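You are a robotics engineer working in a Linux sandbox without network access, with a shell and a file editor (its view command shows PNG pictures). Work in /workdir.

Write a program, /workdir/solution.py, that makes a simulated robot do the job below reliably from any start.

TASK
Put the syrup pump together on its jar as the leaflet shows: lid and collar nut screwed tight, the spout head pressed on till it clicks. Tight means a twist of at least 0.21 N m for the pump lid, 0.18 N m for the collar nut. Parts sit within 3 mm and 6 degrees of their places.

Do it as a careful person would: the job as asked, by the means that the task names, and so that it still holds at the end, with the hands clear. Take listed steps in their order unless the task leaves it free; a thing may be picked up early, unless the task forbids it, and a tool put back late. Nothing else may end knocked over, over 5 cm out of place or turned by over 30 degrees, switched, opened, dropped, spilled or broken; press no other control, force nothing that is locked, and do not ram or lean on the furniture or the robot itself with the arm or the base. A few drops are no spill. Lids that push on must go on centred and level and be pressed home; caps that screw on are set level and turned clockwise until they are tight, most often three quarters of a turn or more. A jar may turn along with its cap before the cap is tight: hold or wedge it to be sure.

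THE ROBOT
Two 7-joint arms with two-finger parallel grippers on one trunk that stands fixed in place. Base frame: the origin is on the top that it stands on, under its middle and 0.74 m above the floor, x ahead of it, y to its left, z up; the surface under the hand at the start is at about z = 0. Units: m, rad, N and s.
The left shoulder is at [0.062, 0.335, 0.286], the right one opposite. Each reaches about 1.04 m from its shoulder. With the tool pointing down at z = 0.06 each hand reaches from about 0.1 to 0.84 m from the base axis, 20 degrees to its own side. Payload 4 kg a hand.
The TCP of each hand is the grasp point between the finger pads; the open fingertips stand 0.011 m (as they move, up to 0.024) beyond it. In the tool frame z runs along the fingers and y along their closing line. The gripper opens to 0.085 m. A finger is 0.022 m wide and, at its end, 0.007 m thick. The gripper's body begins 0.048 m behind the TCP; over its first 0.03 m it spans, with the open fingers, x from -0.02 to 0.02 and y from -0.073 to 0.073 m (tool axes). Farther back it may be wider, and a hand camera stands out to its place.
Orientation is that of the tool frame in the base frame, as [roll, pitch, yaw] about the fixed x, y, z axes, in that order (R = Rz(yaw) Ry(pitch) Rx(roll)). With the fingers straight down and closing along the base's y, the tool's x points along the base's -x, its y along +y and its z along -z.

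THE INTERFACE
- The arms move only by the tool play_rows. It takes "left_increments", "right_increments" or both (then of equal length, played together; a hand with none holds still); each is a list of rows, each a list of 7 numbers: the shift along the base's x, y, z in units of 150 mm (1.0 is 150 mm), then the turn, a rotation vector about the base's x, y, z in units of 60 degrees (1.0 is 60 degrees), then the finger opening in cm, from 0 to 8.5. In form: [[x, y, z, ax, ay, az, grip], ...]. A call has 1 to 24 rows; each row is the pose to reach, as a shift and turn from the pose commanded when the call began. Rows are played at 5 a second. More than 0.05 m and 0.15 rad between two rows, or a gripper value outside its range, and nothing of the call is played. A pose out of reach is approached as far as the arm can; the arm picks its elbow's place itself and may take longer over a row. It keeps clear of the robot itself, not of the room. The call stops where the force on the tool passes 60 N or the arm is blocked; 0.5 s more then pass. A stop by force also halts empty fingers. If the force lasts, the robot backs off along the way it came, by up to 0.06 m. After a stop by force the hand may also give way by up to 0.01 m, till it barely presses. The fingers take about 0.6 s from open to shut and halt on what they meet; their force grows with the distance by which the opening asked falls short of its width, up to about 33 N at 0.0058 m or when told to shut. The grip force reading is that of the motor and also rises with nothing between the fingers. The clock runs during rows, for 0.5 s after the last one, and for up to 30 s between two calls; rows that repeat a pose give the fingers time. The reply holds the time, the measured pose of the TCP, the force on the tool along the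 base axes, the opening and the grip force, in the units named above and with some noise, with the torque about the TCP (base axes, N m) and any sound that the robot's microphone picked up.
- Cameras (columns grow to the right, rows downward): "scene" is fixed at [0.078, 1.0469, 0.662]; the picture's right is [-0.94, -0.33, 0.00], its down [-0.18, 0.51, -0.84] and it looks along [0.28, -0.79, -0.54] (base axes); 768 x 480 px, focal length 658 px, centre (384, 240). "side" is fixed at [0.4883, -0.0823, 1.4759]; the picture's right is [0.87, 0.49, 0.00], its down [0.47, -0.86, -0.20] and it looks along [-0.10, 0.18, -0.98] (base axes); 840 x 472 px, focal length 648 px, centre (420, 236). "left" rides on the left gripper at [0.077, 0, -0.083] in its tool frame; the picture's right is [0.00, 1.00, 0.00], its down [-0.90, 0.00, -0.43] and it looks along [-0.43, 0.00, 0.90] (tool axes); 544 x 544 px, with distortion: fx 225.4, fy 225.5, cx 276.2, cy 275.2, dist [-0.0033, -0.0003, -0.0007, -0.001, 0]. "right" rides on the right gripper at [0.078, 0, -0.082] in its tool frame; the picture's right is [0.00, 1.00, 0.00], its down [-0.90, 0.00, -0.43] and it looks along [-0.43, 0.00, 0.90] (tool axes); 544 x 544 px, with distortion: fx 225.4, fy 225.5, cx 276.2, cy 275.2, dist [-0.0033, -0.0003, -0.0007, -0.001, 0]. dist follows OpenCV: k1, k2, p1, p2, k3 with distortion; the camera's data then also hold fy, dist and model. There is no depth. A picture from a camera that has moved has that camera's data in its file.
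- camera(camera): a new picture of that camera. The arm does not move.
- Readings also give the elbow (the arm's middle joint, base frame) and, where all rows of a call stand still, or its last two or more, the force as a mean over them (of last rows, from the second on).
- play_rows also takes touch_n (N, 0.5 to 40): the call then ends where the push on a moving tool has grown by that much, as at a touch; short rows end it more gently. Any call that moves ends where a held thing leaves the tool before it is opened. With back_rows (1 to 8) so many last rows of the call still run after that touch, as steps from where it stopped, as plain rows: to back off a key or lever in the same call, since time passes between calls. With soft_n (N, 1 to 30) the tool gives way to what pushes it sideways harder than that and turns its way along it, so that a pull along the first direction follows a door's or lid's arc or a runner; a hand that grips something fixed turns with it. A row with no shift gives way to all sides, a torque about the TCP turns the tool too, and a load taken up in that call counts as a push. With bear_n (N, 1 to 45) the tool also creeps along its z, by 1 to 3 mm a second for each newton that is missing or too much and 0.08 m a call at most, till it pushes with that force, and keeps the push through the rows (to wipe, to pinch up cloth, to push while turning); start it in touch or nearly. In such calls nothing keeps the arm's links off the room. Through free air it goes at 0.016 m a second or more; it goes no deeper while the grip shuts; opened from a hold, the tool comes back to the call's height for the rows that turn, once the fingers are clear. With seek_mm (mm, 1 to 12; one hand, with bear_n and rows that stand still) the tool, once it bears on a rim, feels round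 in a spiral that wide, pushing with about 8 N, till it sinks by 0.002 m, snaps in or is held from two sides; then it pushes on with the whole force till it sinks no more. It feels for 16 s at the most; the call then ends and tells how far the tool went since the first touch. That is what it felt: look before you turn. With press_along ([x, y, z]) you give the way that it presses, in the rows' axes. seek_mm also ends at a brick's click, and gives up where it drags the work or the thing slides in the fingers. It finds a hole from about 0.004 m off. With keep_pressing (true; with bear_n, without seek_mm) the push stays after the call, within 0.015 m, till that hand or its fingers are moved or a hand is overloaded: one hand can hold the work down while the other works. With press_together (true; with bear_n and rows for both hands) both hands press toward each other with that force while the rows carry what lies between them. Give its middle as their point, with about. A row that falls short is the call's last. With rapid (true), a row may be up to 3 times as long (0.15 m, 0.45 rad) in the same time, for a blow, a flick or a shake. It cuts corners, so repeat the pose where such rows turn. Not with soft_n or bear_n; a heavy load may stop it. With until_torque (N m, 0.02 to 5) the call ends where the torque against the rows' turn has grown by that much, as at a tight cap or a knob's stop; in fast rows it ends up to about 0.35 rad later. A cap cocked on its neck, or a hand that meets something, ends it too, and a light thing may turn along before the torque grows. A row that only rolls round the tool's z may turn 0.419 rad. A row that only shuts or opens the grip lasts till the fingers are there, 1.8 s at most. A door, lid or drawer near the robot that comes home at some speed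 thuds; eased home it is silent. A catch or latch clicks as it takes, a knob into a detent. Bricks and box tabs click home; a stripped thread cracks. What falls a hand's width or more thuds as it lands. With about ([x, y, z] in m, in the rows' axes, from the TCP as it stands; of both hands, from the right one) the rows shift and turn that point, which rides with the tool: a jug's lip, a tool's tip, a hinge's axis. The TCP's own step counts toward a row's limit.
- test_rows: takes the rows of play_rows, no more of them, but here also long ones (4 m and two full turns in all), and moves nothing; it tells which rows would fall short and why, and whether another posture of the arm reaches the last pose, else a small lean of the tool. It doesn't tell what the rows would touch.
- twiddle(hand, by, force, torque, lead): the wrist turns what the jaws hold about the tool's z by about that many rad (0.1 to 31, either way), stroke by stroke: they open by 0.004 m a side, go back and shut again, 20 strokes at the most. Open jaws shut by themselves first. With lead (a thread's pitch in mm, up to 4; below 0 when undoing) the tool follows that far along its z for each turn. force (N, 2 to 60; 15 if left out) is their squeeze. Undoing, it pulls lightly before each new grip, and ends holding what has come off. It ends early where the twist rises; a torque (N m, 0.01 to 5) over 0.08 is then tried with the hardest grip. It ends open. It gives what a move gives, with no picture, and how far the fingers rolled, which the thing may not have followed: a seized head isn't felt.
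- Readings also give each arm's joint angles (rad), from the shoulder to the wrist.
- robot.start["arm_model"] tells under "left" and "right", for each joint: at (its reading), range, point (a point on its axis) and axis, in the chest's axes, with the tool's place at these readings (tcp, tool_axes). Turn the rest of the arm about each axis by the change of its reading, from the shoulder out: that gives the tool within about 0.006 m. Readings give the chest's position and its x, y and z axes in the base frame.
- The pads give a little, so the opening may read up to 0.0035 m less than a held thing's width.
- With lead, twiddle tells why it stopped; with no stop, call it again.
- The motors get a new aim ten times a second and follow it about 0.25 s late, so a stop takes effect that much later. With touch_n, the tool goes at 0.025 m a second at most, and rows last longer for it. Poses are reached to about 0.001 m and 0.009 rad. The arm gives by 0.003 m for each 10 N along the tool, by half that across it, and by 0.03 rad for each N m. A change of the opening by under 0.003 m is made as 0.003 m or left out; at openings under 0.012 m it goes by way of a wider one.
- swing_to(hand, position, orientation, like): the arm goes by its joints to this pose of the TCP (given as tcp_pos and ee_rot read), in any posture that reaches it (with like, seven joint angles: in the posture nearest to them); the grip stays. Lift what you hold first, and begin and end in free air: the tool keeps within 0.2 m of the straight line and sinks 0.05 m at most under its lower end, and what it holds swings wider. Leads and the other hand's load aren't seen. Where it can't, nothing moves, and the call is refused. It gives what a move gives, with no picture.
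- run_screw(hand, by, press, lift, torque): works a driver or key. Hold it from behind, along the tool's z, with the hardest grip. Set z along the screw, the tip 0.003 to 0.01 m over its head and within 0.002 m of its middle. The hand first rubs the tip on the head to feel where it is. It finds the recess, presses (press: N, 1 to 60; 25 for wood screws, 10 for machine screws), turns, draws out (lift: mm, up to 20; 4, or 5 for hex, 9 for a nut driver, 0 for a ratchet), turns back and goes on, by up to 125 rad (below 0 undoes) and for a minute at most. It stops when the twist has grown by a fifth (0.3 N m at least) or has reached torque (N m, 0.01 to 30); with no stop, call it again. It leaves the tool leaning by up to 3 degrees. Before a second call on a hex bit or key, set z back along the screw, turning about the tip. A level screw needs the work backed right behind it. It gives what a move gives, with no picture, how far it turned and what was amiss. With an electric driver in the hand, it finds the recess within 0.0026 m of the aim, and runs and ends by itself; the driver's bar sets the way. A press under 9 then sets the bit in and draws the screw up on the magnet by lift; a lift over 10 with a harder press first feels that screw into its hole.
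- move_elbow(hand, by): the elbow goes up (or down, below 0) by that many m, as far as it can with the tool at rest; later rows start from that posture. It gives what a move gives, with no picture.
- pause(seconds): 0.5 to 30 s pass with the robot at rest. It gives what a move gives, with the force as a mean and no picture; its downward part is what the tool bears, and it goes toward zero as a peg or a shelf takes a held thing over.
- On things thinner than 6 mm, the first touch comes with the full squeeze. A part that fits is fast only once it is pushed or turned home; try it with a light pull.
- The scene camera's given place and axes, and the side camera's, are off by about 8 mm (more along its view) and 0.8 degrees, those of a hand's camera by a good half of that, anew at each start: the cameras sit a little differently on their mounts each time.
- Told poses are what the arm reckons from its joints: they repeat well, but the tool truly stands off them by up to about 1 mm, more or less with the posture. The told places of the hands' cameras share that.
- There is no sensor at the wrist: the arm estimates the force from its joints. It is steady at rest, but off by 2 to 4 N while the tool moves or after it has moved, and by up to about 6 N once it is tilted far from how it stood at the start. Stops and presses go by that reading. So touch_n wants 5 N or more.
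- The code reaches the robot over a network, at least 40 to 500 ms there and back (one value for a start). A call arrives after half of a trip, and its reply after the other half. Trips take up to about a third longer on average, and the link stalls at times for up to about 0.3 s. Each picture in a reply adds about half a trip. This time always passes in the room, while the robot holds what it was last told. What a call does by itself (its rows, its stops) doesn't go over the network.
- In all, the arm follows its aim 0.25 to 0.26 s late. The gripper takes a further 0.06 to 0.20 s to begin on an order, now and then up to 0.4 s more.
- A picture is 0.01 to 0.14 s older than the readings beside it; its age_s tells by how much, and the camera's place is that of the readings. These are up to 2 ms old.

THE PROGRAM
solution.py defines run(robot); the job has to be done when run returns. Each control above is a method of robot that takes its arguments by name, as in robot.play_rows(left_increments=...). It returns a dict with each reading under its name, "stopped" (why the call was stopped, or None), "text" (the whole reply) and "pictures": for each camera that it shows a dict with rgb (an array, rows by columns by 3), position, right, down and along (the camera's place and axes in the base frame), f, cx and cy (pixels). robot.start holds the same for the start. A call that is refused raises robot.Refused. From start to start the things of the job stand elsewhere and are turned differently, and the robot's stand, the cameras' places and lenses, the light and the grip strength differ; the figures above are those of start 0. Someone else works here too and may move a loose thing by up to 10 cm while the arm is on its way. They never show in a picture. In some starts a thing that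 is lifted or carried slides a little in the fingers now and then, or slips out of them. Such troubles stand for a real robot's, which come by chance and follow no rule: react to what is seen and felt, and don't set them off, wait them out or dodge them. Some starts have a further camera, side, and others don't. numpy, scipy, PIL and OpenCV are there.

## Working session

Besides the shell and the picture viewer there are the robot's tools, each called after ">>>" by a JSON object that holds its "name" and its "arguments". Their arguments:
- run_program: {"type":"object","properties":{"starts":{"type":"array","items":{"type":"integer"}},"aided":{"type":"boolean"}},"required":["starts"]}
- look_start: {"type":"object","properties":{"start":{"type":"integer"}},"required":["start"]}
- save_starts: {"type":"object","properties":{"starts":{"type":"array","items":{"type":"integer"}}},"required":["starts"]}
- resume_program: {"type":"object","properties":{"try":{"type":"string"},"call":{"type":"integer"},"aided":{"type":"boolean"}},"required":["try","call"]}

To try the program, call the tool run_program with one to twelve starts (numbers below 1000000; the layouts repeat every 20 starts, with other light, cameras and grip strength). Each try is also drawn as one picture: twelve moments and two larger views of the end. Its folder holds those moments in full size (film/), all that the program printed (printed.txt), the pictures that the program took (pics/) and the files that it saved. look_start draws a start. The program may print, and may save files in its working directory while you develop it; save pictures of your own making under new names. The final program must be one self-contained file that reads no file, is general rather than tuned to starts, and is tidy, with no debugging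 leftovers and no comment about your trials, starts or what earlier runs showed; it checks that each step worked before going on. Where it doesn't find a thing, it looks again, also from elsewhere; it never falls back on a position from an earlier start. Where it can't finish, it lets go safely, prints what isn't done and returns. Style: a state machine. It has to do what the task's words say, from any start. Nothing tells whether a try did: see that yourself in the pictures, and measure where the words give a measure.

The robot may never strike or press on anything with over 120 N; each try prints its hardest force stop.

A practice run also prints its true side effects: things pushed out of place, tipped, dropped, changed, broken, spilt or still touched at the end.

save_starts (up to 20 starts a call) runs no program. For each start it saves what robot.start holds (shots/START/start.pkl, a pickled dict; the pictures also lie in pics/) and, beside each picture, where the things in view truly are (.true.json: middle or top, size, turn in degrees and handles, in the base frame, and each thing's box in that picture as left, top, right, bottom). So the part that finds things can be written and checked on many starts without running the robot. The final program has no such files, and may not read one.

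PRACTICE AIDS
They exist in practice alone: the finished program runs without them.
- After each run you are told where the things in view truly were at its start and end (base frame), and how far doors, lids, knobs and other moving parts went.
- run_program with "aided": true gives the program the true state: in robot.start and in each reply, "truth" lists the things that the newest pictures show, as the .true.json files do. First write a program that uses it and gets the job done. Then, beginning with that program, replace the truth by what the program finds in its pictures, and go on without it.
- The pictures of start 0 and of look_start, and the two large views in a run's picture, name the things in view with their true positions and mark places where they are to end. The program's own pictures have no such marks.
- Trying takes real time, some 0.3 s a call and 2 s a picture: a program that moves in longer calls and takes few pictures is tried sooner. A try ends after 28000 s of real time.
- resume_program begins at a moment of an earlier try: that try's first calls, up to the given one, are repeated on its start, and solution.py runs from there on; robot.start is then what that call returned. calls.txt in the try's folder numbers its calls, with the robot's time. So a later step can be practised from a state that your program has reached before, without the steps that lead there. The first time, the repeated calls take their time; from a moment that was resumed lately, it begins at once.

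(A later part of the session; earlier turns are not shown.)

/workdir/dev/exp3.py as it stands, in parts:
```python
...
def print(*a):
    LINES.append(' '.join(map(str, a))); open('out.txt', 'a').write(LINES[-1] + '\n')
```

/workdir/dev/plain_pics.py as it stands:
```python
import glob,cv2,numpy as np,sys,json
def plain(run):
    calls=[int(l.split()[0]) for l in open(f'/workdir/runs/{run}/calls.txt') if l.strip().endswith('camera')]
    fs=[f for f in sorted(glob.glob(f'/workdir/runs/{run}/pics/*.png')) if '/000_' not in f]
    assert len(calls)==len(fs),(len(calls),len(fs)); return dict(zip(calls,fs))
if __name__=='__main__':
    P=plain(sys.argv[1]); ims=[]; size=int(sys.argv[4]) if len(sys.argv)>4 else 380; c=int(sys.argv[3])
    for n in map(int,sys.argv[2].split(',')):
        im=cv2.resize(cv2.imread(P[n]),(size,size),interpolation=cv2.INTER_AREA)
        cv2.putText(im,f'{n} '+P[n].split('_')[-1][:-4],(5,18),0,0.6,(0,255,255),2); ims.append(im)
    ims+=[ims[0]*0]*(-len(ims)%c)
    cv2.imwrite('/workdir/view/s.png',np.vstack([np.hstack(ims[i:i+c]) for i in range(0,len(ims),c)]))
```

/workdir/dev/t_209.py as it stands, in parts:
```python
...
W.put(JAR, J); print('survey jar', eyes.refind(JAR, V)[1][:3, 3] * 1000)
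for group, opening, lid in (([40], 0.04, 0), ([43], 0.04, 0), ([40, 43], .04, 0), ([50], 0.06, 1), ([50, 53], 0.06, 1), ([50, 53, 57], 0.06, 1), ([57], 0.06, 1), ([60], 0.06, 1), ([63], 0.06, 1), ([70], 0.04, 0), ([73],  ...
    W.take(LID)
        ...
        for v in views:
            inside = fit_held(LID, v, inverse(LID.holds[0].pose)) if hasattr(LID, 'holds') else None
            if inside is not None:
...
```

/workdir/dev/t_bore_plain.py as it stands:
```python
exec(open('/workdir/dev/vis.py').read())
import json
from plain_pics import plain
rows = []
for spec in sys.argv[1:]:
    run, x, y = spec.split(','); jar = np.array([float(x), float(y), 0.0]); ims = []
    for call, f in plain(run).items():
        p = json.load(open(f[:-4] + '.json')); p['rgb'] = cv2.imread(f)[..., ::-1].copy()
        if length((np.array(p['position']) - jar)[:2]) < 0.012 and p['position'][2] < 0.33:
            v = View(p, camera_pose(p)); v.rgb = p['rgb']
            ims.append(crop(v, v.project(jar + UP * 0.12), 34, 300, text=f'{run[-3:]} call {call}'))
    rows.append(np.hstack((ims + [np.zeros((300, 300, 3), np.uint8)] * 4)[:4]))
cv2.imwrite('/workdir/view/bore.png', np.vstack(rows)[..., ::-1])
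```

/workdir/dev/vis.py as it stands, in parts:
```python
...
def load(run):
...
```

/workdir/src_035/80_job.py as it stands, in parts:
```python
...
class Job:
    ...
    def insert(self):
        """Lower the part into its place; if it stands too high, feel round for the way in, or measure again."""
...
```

```bash
cd /workdir && export OMP_NUM_THREADS=1 && sed -n 1,152p src/20_parts.py; sed -n 1,56p src/70_holds.py
```

```text
# ----------------------------------------------------------------------------
# The things of the job. A thing's frame has its origin in the middle of its foot, z up as it is built in.
# Dimensions in this table are in mm and degrees.
# ----------------------------------------------------------------------------

class Thing:
    """Something to find and keep clear of.

    Its first shape is its main body, which has the colour and is twice size wide.
    rests are the ways in which it can lie, as roll and pitch, the most upright first;
    leans are the pitches at which it may lean on something.
    clarity is the share of its edges and colour that a picture can show: polished steel shows little.
    """

    def __init__(self, name, colour, size, shapes, rests=((0, 0),), leans=(), solids=(), clarity=0.72):
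        self.name, self.colour, self.size, self.shapes, self.clarity = name, colour, size / 1000, shapes, clarity
        self.rests = [turn(y=pitch * DEGREE) @ turn(x=roll * DEGREE) for roll, pitch in rests]
        self.leans = [turn(y=pitch * DEGREE) for pitch in leans]
        self.solids = solids or [solid for shape in shapes for solid in shape.solids]
        self.hulls = [hull for shape in shapes for hull in shape.hulls]
        self.corners, self.cloud = np.vstack(self.hulls), np.vstack([shape.skin for shape in shapes])
        coloured = [shapes[0], *[shape for shape in shapes[1:] if isinstance(shape, Wire)]]
        self.skin = np.vstack([shape.skin for shape in coloured])
        self.body = np.vstack([hull for shape in coloured for hull in shape.hulls])
        self.round = all(isinstance(shape, (Lathe, Globe)) for shape in shapes)
        self.spins = self.round or len(shapes) == 1
        self.centre = shapes[0].skin.mean(axis=0) * (UP if self.spins else 1)
        self.height, self.reach = self.corners[:, 2].max(), length(self.corners - self.centre).max()

    def resting(self, attitude, spot):
        """The pose in which it rests in that attitude, with its centre over the spot."""
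        return pose_of(spot - transform(attitude, self.centre) * (1, 1, 0) - UP * self.lowest(attitude)) @ attitude

    def levelled(self, pose):
        """The pose turned about its centre into the nearest of the ways in which it can lie."""
        up, ups = pose[2, :3], np.array([rest[2, :3] for rest in self.rests])
        if self.spins:
            ups[:, :2] = np.outer(length(ups[:, :2]), unit(up[:2] + 1e-9))
        nearest_up = ups[np.argmax(ups @ up)]
        rotation = unit(np.cross(nearest_up, up)) * np.arccos(min(1, nearest_up @ up))
        return pose @ pose_of(self.centre) @ turn(*rotation) @ pose_of(-self.centre)

    def stays(self, pose):
        """Whether it keeps that attitude on the top when let go."""
        return length(gap(pose, self.levelled(pose))[1]) < 0.01

    def lowest(self, pose):
        return transform(pose, self.corners)[:, 2].min()


class Grip:
    """A place to pinch: so wide, at that height on the z of a frame in the part, and so far aside from it."""

    def __init__(self, width, height, aside=0, frame=np.eye(4)):
        self.width, self.aside, self.frame = width / 1000, aside / 1000, frame @ shift(z=height / 1000)


class Part(Thing):
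    """A part of the pump.

    grips are the places to pinch it on its axis, the best first; odd_grips serve only to turn it over.
    From a lean of topple it still drops back onto its foot. The heights of its foot over the top are:
    release, the highest at which to let go; landing, where it comes to rest; seat, when it is home.
    turns is how often it goes round on its thread from landing to seat, and askew how crooked it may sit there.
    """

    def __init__(self, *looks, grips, release, seat, landing=None, turns=0, odd_grips=(), topple=20, askew=4, **more):
        super().__init__(*looks, **more)
        self.grips, self.odd_grips = [Grip(*grip) for grip in grips], [Grip(*grip) for grip in odd_grips]
        self.release, self.seat, self.landing = release / 1000, seat / 1000, (landing or seat) / 1000
        self.thread, self.topple, self.askew = 2 * np.pi * turns, topple * DEGREE, askew * DEGREE

    def sits_true(self, place, height):
        """Whether a pose in the jar's frame is its place, with the foot at that height or a little under it."""
        wanted, ends = shift(z=np.clip(place[2, 3], height - 0.002, height)), np.outer((0, self.height), UP)
        return (length(transform(place, ends) - transform(wanted, ends)).min() < 0.003
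                and lean_of(place) < self.askew and (self.spins or abs(yaw_of(place)) < 2 * DEGREE))


def spring_course():
    turns = np.linspace(0, 9, 217)
    return heading(2 * np.pi * turns) * 9.2 + UP * np.interp(turns, (0, 1, 8, 9), (1.1, 2.4, 42.6, 43.9))[:, None]


def peg(x, radius, top, bore=0):
    return Lathe([(radius, 8), (radius, top), (bore, top), (bore, 8)], shift(x / 1000))


def on_sheet(x, up):
    """A point of the leaflet's sloping sheet, which faces -y."""
    return x, up * np.cos(60 * DEGREE) - 96, up * np.sin(60 * DEGREE) + 1


JAR = Thing("syrup jar", "grey", 54,
            [Lathe([(0, 0), (65, 0), (66, 12), (54, 18), (54, 115), (52.5, 115), (52.5, 8), (0, 8)])], clarity=0.62)
LABEL_DEGREES = 105
RACK = Thing("drain rack", "green", 35,
             [*[Panel([(-110, -35, z), (110, -35, z), (110, 35, z), (-110, 35, z)]) for z in (8, 0)],
              peg(85, 12, 54, 6), peg(25, 15, 20, 11.5), peg(-30, 7, 22), peg(-85, 9, 20, 5)])
RACK_SOCKET = shift(0.025, 0, 0.008)
LEAFLET = Thing("leaflet", "white", 100,
                [Panel([on_sheet(-210, 0), on_sheet(210, 0), on_sheet(210, 305), on_sheet(-210, 305)]),
                 Lines([(on_sheet(x, 9), on_sheet(x, 272)) for x in (-101.5, 0, 101.5)]
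                       + [(on_sheet(-203, up), on_sheet(203, up)) for up in (96.5, 184.5, 272)])], clarity=0.5)
LEAFLET.solids.append(Box(np.eye(4), (-0.21, 0.045, 0), (0.21, 0.1, 0.24)))

LID = Part("pump lid", "grey", 58,
           [Lathe([(57, 0), (58, 13.3), (25.8, 13.3), (25.8, 27.3), (18.1, 27.3), (18.1, 43.3),
                   (15.2, 43.3), (15.2, 11), (55, 11), (55, 0)])],
           rests=[(0, 0), (0, 143), (0, 180)], leans=(12, 30, 55, 80, 115), clarity=0.82,
           grips=[(51.6, 21), (36.2, 36)],
           odd_grips=[(2.5, height, aside) for height in (4, 0) for aside in (56.2, -56.2)],
           topple=60, release=112, landing=111, seat=105, turns=1.5, askew=1.3)
LID.solids[:1] = Cylinder(np.eye(4), 0.0575, 0, 0.011, bore=0.055), Cylinder(np.eye(4), 0.058, 0.011, 0.0133)
BARREL = Part("pump barrel", "white", 15,
              [Lathe([(5, 0), (5, 53.3), (14.1, 63.7), (14.1, 130.3), (18.1, 130.3), (18.1, 139),
                      (12.2, 139), (11, 136), (11, 68), (3, 68), (3, 0)])],
              rests=[(0, 86.6), (0, 180)], leans=(81,),
              grips=[(28.2, 112), (28.2, 96), (28.2, 80)], release=72, seat=18)
BALL = Part("valve ball", "grey", 6, [Globe(7)], clarity=0.52, grips=[(14, 7)], release=163, seat=84)
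SPRING = Part("pump spring", "grey", 10, [Wire(spring_course(), 0.9)], solids=[Cylinder(np.eye(4), 0.0101, 0, 0.045)],
              rests=[(0, 0), (0, 90)], leans=(50, 70), clarity=0.56,
              grips=[(20.2, 36), (20.2, 26)], release=146, seat=86)
PLUNGER = Part("pump plunger", "black", 9,
               [Lathe([(0, 0), (10.3, 0), (10.3, 15.5), (0, 15.5)]),
                Lathe([(5, 15.5), (5, 89), (3.4, 92.3), (0, 92.3), (0, 15.5)])],
               rests=[(0, 0), (0, 94)], leans=(30, 65), clarity=0.37,
               grips=[(10, 78), (10, 60)], release=135, seat=131)
BUSH = Part("guide bush", "blue", 15,
            [Lathe([(9.4, 0), (10.3, 1.5), (10.3, 8.1), (16.9, 8.1), (16.9, 11.3), (8.9, 11.3), (8.9, 25),
                    (5.4, 25.3), (5.4, 1.5), (6.6, 0)])],
            rests=[(0, 0), (0, 51), (0, 120), (0, 180)],
            grips=[(17.8, 19), (33.8, 9.7), (20.6, 1.5)], release=151, seat=149)
NUT = Part("collar nut", "black", 25,
           [Lathe([(25.3, 0), (25.3, 27.3), (9.9, 27.3), (9.9, 23.4), (20.5, 23.4), (20.5, 0)])],
           rests=[(0, 0), (0, 90), (0, 180)], leans=(25,), grips=[(50.6, 22), (50.6, 12), (50.6, 25.5)],
           release=147, landing=145.2, seat=136.3, turns=3)
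RING = Part("portion ring", "yellow", 12, [Lathe([(11.8, 0), (11.8, 16.2), (5.4, 16.2), (5.4, 1.5), (6.6, 0)])],
            rests=[(0, 0), (0, 90), (0, 180)], grips=[(23.6, 8)], release=200, seat=174)
SPOUT = Part("spout head", "red", 19,
             [Lathe([(16.5, 0), (18.9, 2.2), (18.9, 21.8), (16, 26.3), (0, 26.3), (0, 13), (5, 13), (5, 2), (7, 0)]),
              Wire([(19, 0, 17.2), (71, 0, 16.8), (78.6, 0, 8)], 4.9)],
             rests=[(0, 0), (90, 10), (-90, 10), (180, 0)], grips=[(37.8, 15)],
             odd_grips=[(9.8, along, 0, shift(z=0.017) @ turn(y=np.pi / 2)) for along in (36, 48)],
             topple=30, release=221, landing=219, seat=211, askew=3)

STEPS = [LID, BARREL, BALL, SPRING, PLUNGER, BUSH, NUT, RING, SPOUT]
DRIVEN, IN_BORE = (LID, NUT, SPOUT), (BALL, SPRING)
THINGS = [JAR, LEAFLET, LID, RACK, NUT, BARREL, SPOUT, BUSH, RING, PLUNGER, SPRING, BALL]



# ----------------------------------------------------------------------------
# Choosing how to take a part and where to put it. A hold is a pose of the tool in the part's frame;
# its spin is the turn about the part's axis that makes no difference to a round part.
# ----------------------------------------------------------------------------

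PLAY, AWKWARD = 0.010, 6.5
BACK_OFF = shift(z=-0.05)
SPINS = np.arange(24) * np.pi / 12
LEVEL_SPINS = np.add.outer((0, np.pi), 0.15 * np.arange(-3, 4)).ravel()
TILTS = np.arange(-11, 13) * np.pi / 12
# Where on the pads the part's axis is pinched: how far in from the tips, how far aside, and what that costs.
PAD_SPOTS = [(0.011, 0, 0), (0.008, 0, 0.1), (0.005, 0, 0.3), (0.008, 0.005, 0.4), (0.008, -0.005, 0.4),
             (0.0045, 0.0055, 0.9), (0.0045, -0.0055, 0.9)]

Hold = namedtuple("Hold", "cost pose width spin")
Plan = namedtuple("Plan", "cost part arm hold target final")


def slant_of(tools):
    """How far the fingers point from straight down, and more where the camera hangs under them."""
    return np.arccos(np.clip(-tools[..., 2, 2], -1, 1)) + 0.4 * np.maximum(0, -tools[..., 2, 0])


def key_of(array):
    return tuple(array.round(4).ravel())


class Chooser:
    """Weighs holds, arms and places against each other."""

    def __init__(self, planner):
        self.planner, self.world, self.arms = planner, planner.world, planner.rig.arms
        self.shunned, self.staged = [], set()

    def holds(self, part, grips, tilts=TILTS):
        """The holds by which the hand can take the part as it lies, the cheapest first."""
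        pose, clearance, holds = self.world.poses[part], self.planner.hand_clearance, []
        for rank, grip in enumerate(grips):
            width, upward = grip.width, (pose @ grip.frame)[2, :3]
            spins = SPINS if abs(upward[2]) > 0.9 else np.arctan2(upward[1], upward[0]) + LEVEL_SPINS
            spun = np.array([grip.frame @ turn(z=spin) @ shift(y=grip.aside) for spin in spins])
            tilted = np.array([POINT_DOWN @ turn(y=tilt) for tilt in tilts])
            on_pads = np.array([shift(aside, 0, depth - tip_depth(width)) for depth, aside, _ in PAD_SPOTS])
            poses = (spun[:, None, None] @ tilted[:, None] @ on_pads).reshape(-1, 4, 4)
            spin, _, spot = np.unravel_index(np.arange(len(poses)), (len(spins), len(tilts), len(PAD_SPOTS)))
            tools = pose @ poses
            good = np.flatnonzero(tools[:, 2, 2] < -0.1)
            for opening, back in [(width + 0.003, 0), *[(width + PLAY, back) for back in (0, 0.012, 0.028, 0.05)]]:
                good = good[clearance(tools[good] @ shift(z=-back), opening, skip=[part] * (opening < 0.006)) > 0.0007]
            good = good[clearance(shift(z=0.02) @ tools[good], width, skip=[part]) > 0.0007]
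            room = clearance(tools[good], width + PLAY, skip=[part, *self.world.stacked], top=False)
            costs = (0.4 * rank + np.array(PAD_SPOTS)[spot[good], 2] + 80 * np.maximum(0, 0.012 - room)
                     + slant_of(tools[good]) ** 2 + 4 * np.abs(tools[good, 2, 1]) * (len(spins) < len(SPINS)))
            holds += [Hold(cost, poses[i], width, spins[spin[i]] * part.spins) for cost, i in zip(costs, good)]
```

```bash
cd /workdir && export OMP_NUM_THREADS=1 && sed -i "s/inside = fit_held(LID, v, inverse(LID.holds\[0\].pose)) if hasattr(LID, 'holds') else None/inside = fit_held(LID, v, inverse(shift(z=0.021) @ POINT_DOWN @ shift(z=0.011 - tip_depth(0.0516))))/; s/\], 0.04, 0)/], 0.05, 0)/g; s/\], .04, 0)/], 0.05, 0)/g" dev/t_209.py && python3 dev/t_209.py
```

```text
left mount off [-4.88 -0.36  5.5 ] [-0.47 -0.1  -0.53]
right mount off [ 1.02 -5.09 -6.72] [-0.34  0.54  0.15]
survey jar [385.08  86.06  -0.37]
   held lid at [275.57  86.82 148.92] inside [-0.73 -0.04 36.72] lean 0.2
[40] score 1.08 jar [385.43  87.89   0.17] tool [275.64  87.37 185.64] lid 0.00 [0. 0. 0.] 0.0
   held lid at [386.26  89.66 134.09] inside [-0.76 -0.   36.76] lean 0.1
[43] score 0.85 jar [384.72  87.23   0.  ] tool [386.31  90.26 170.85] lid 0.00 [0. 0. 0.] 0.0
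   held lid at [275.57  86.82 148.92] inside [-0.73 -0.04 36.72] lean 0.2
   held lid at [386.26  89.66 134.09] inside [-0.76 -0.   36.76] lean 0.1
[40, 43] score 1.05 jar [385.47  87.86   0.14] tool [386.31  90.26 170.85] lid 0.00 [0. 0. 0.] 0.0
[50] score 1.02 jar [385.71  89.16   0.2 ] tool [385.81  90.09 199.13] lid 0.99 [ -0.09  -0.36 112.24] 2.2
[50, 53] score 1.06 jar [385.89  89.23   0.27] tool [385.72  90.85 203.38] lid 1.02 [ -0.18  -0.3  112.29] 2.2
[50, 53, 57] score 1.01 jar [385.92  89.19   0.18] tool [386.62  88.72 204.37] lid 0.76 [ -0.21  -0.34 112.26] 2.3
[57] score 1.03 jar [387.35  87.95   0.22] tool [386.62  88.72 204.37] lid 0.94 [ -0.61  -0.88 111.87] 2.6
[60] score 0.93 jar [386.35  87.93   0.09] tool [417.81 109.77 218.1 ] lid 1.09 [ -0.11  -0.75 112.7 ] 2.4
[63] score 0.92 jar [387.03  88.38   0.13] tool [385.97  87.33 182.06] lid 0.83 [ -0.83  -1.35 112.74] 2.5
   held lid at [419.39 123.11 150.64] inside [ 2.08 -0.   35.06] lean 0.3
[70] score 1.22 jar [381.2   93.76   0.03] tool [421.29 124.16 185.7 ] lid 0.00 [0. 0. 0.] 0.0
   held lid at [381.97  93.82 133.85] inside [ 0.86  0.02 35.97] lean 0.4
[73] score 0.95 jar [382.36  93.94  -0.01] tool [382.82  94.23 169.81] lid 0.00 [0. 0. 0.] 0.0
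[82] score 1.11 jar [382.87  94.61  -0.02] tool [382.49  94.06 204.46] lid 1.07 [ -0.02  -0.01 110.4 ] 0.3
[86] score 0.78 jar [377.74  93.25  -0.  ] tool [383.83  95.15 217.52] lid 0.34 [  0.1   -0.16 110.61] 0.4
[89] score 1.09 jar [382.59  95.9   -0.3 ] tool [383.84  97.18 181.9 ] lid 0.90 [  0.01   0.06 110.83] 0.4
[117] score 1.30 jar [382.23  94.43  -0.08] tool [382.97  93.78 188.49] lid 0.97 [  0.29  -0.19 104.6 ] 0.4
0.111 0.105
```

View /workdir/view/s.png

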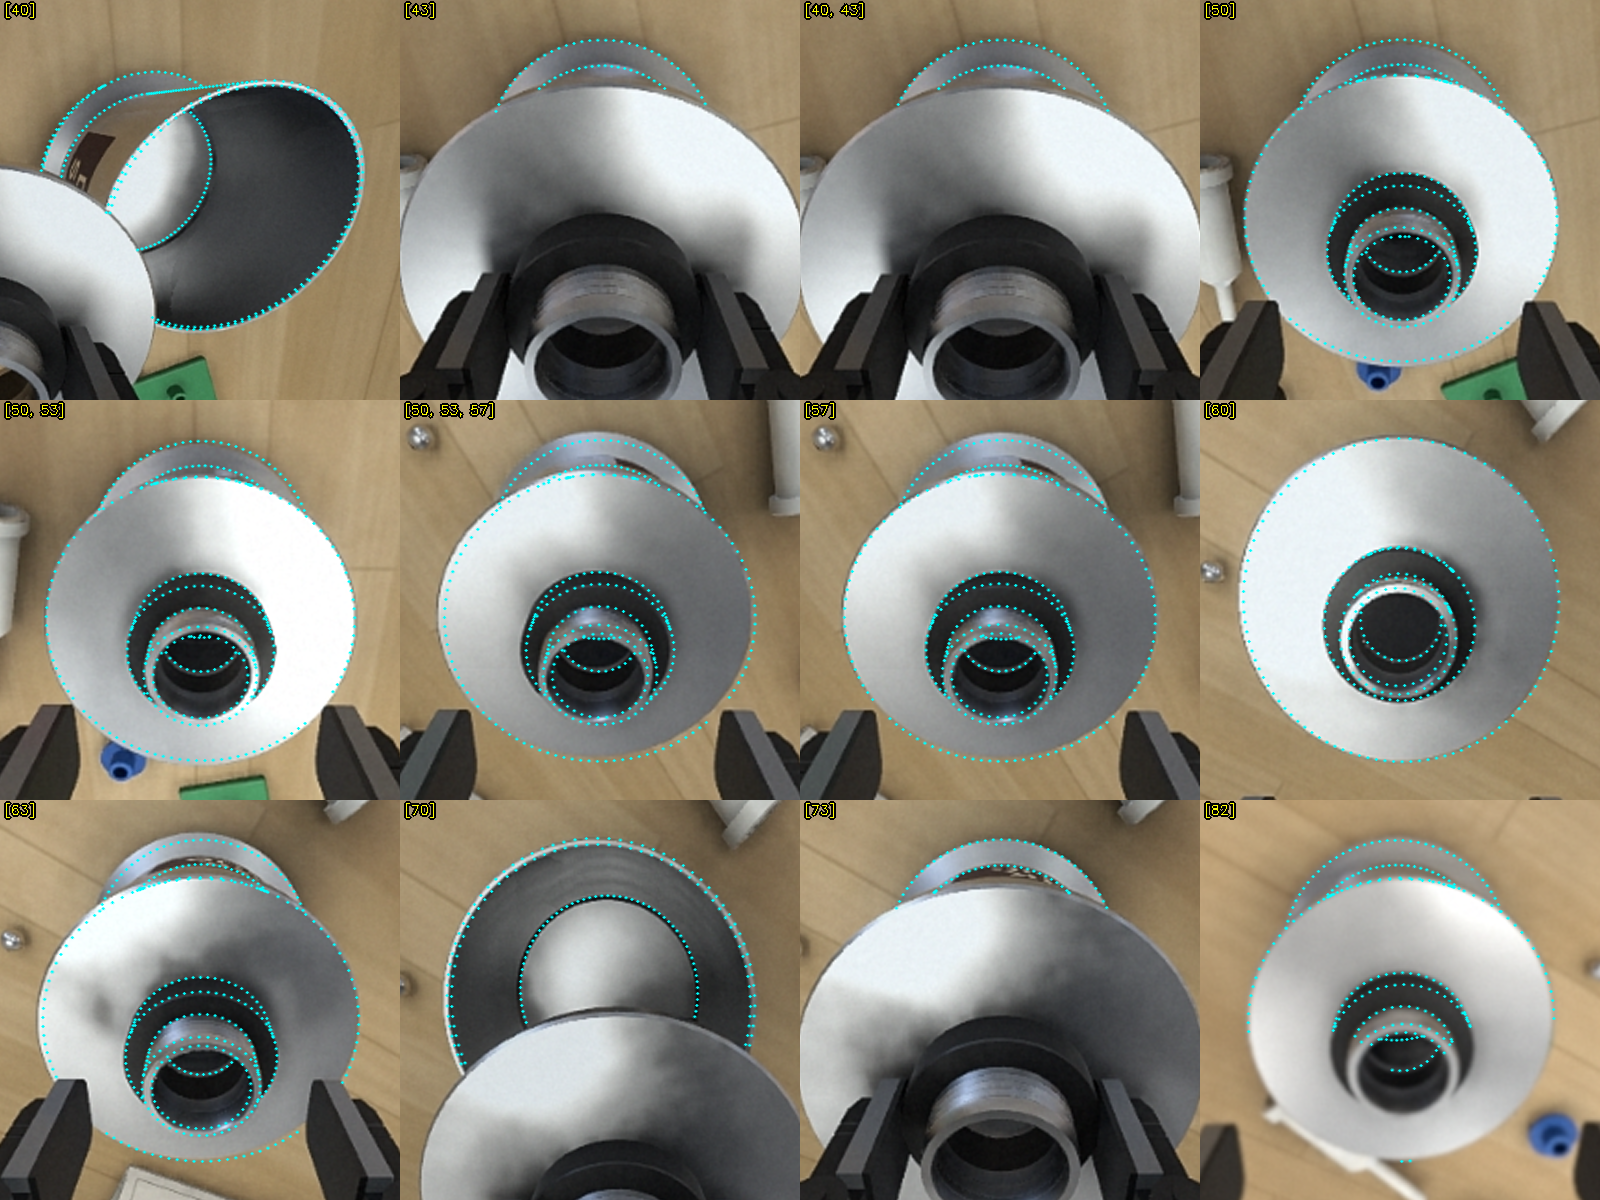

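```bash
cd /workdir && export OMP_NUM_THREADS=1 && python3 dev/t_bore_plain.py 041_start213,0.531,0.026 041_start214,0.171,0.08 041_start217,0.471,0.139 041_start219,0.291,0.055
```

```text
(no output)
```

View /workdir/view/bore.png

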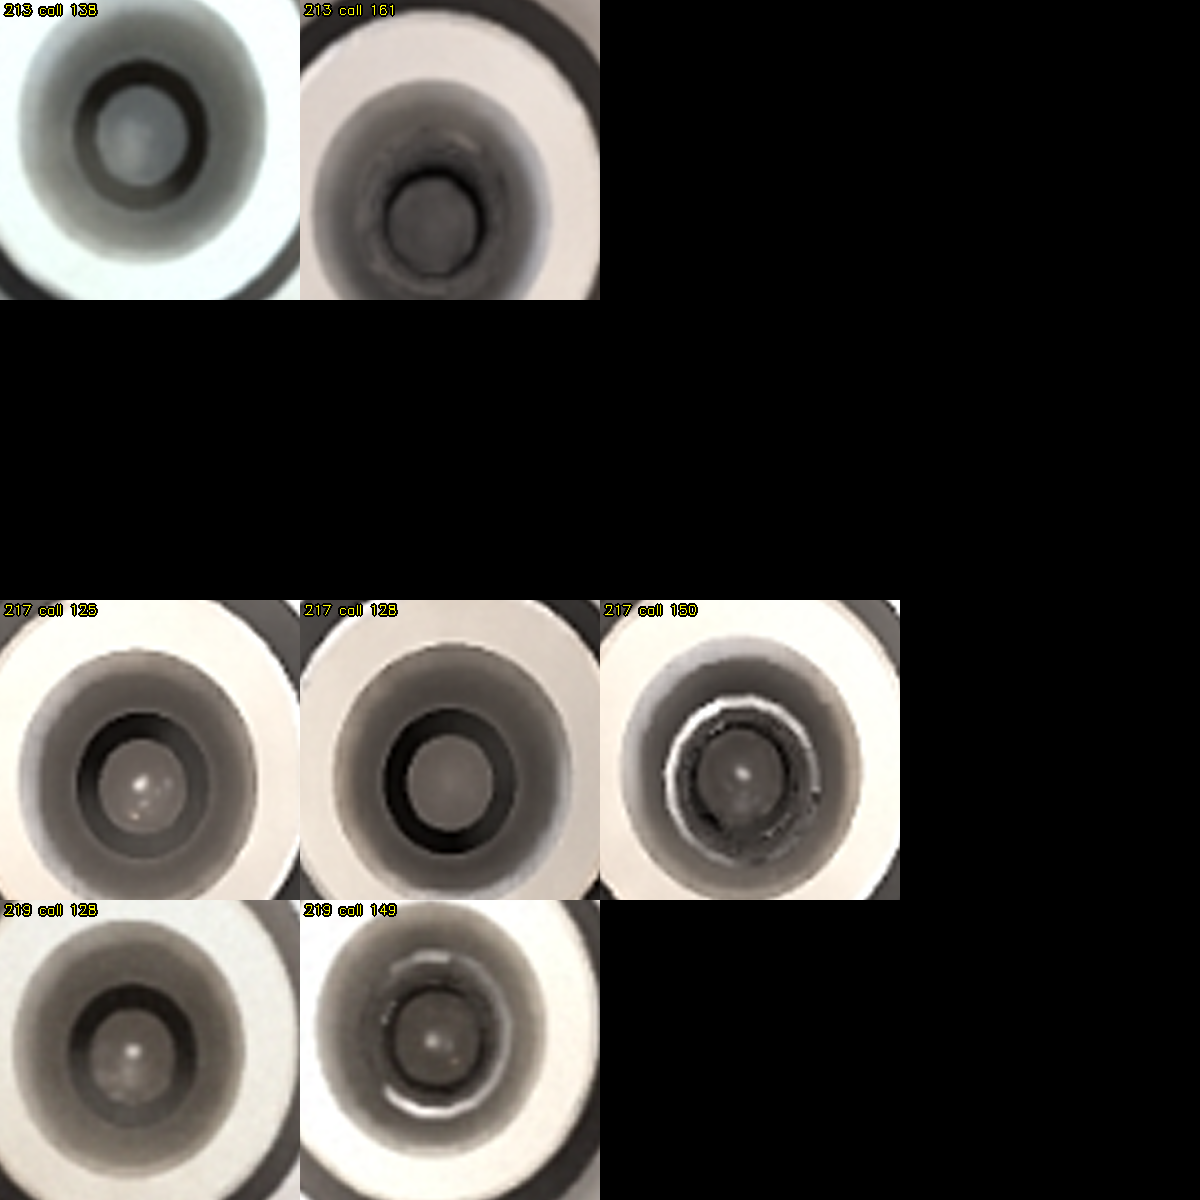

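View /workdir/runs/041_start215/film.png

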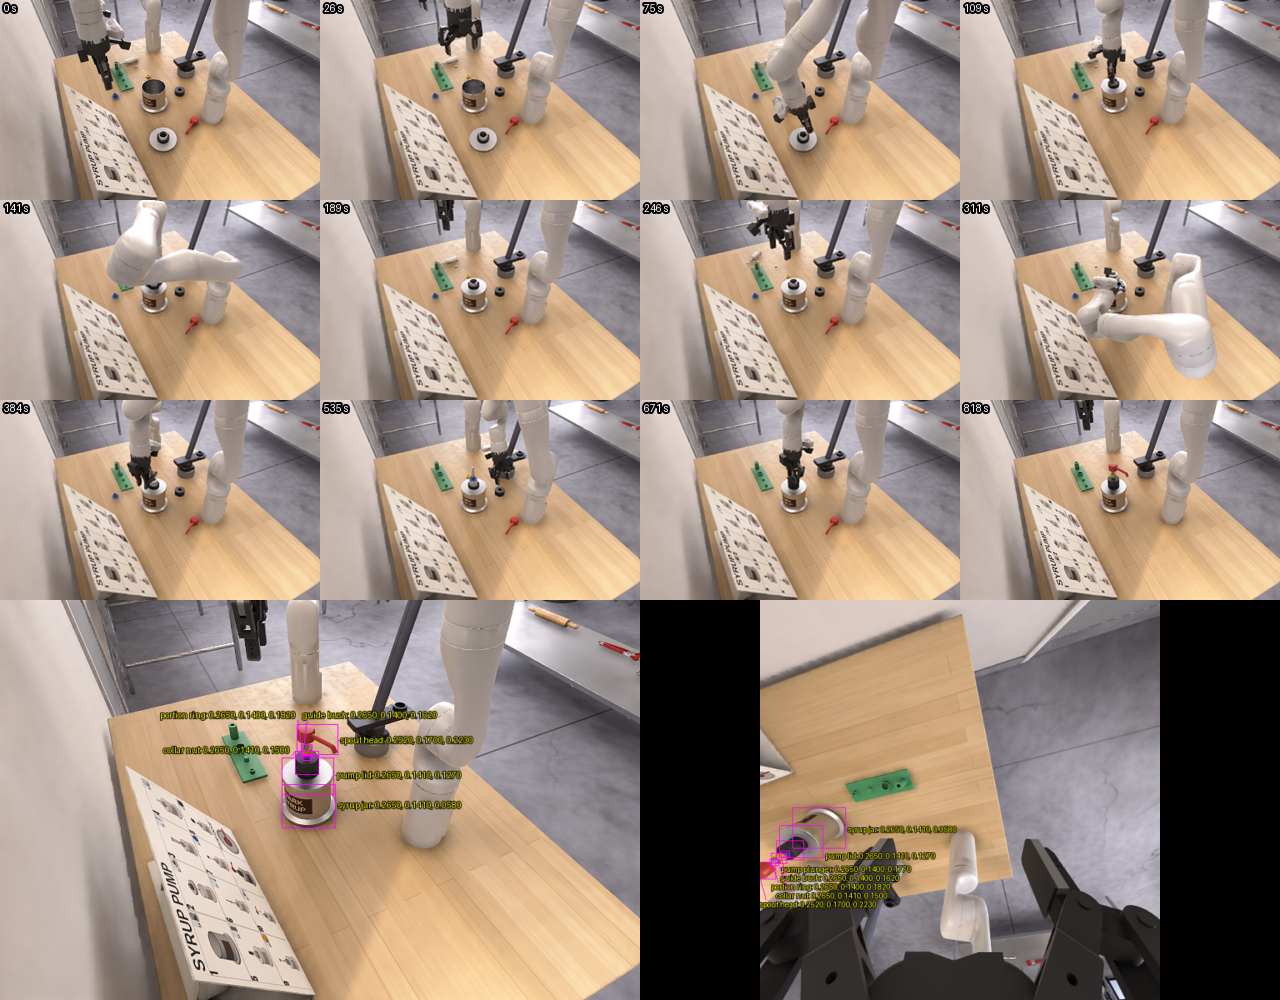

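```bash
cd /workdir && cat dev/t_bore_plain.py; python3 - <<'E'
import sys,json; sys.path.insert(0,'/workdir/dev')
from plain_pics import plain
import numpy as np
for c,f in plain('041_start214').items():
    p=json.load(open(f[:-4]+'.json')); d=np.array(p['position'])[:2]-(0.171,0.08)
    if np.linalg.norm(d)<0.03: print(c,f[-14:],d.round(4),p['position'][2])
E
```

```text
exec(open('/workdir/dev/vis.py').read())
import json
from plain_pics import plain
rows = []
for spec in sys.argv[1:]:
    run, x, y = spec.split(','); jar = np.array([float(x), float(y), 0.0]); ims = []
    for call, f in plain(run).items():
        p = json.load(open(f[:-4] + '.json')); p['rgb'] = cv2.imread(f)[..., ::-1].copy()
        if length((np.array(p['position']) - jar)[:2]) < 0.012 and p['position'][2] < 0.33:
            v = View(p, camera_pose(p)); v.rgb = p['rgb']
            ims.append(crop(v, v.project(jar + UP * 0.12), 34, 300, text=f'{run[-3:]} call {call}'))
    rows.append(np.hstack((ims + [np.zeros((300, 300, 3), np.uint8)] * 4)[:4]))
cv2.imwrite('/workdir/view/bore.png', np.vstack(rows)[..., ::-1])
125 s/153_left.png [-0.0098  0.0094] 0.2703
146 s/176_left.png [-0.0098  0.0092] 0.2709
322 s/366_left.png [ 0.0084 -0.0077] 0.3494
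```

```bash
cd /workdir && export OMP_NUM_THREADS=1 && sed -i 's/< 0.012 and/< 0.017 and/; s/0.12), 34, 300/0.12), 44, 300/' dev/t_bore_plain.py && python3 dev/t_bore_plain.py 041_start214,0.171,0.08
```

```text
(no output)
```

View /workdir/view/bore.png

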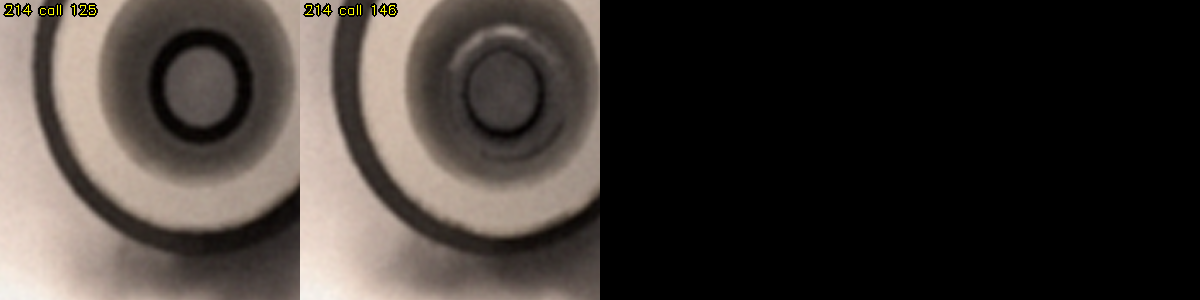

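```bash
cd /workdir; md5sum solution.py
```

```text
0a44bfb249bf29cf607dc7966494f6ef  solution.py
```

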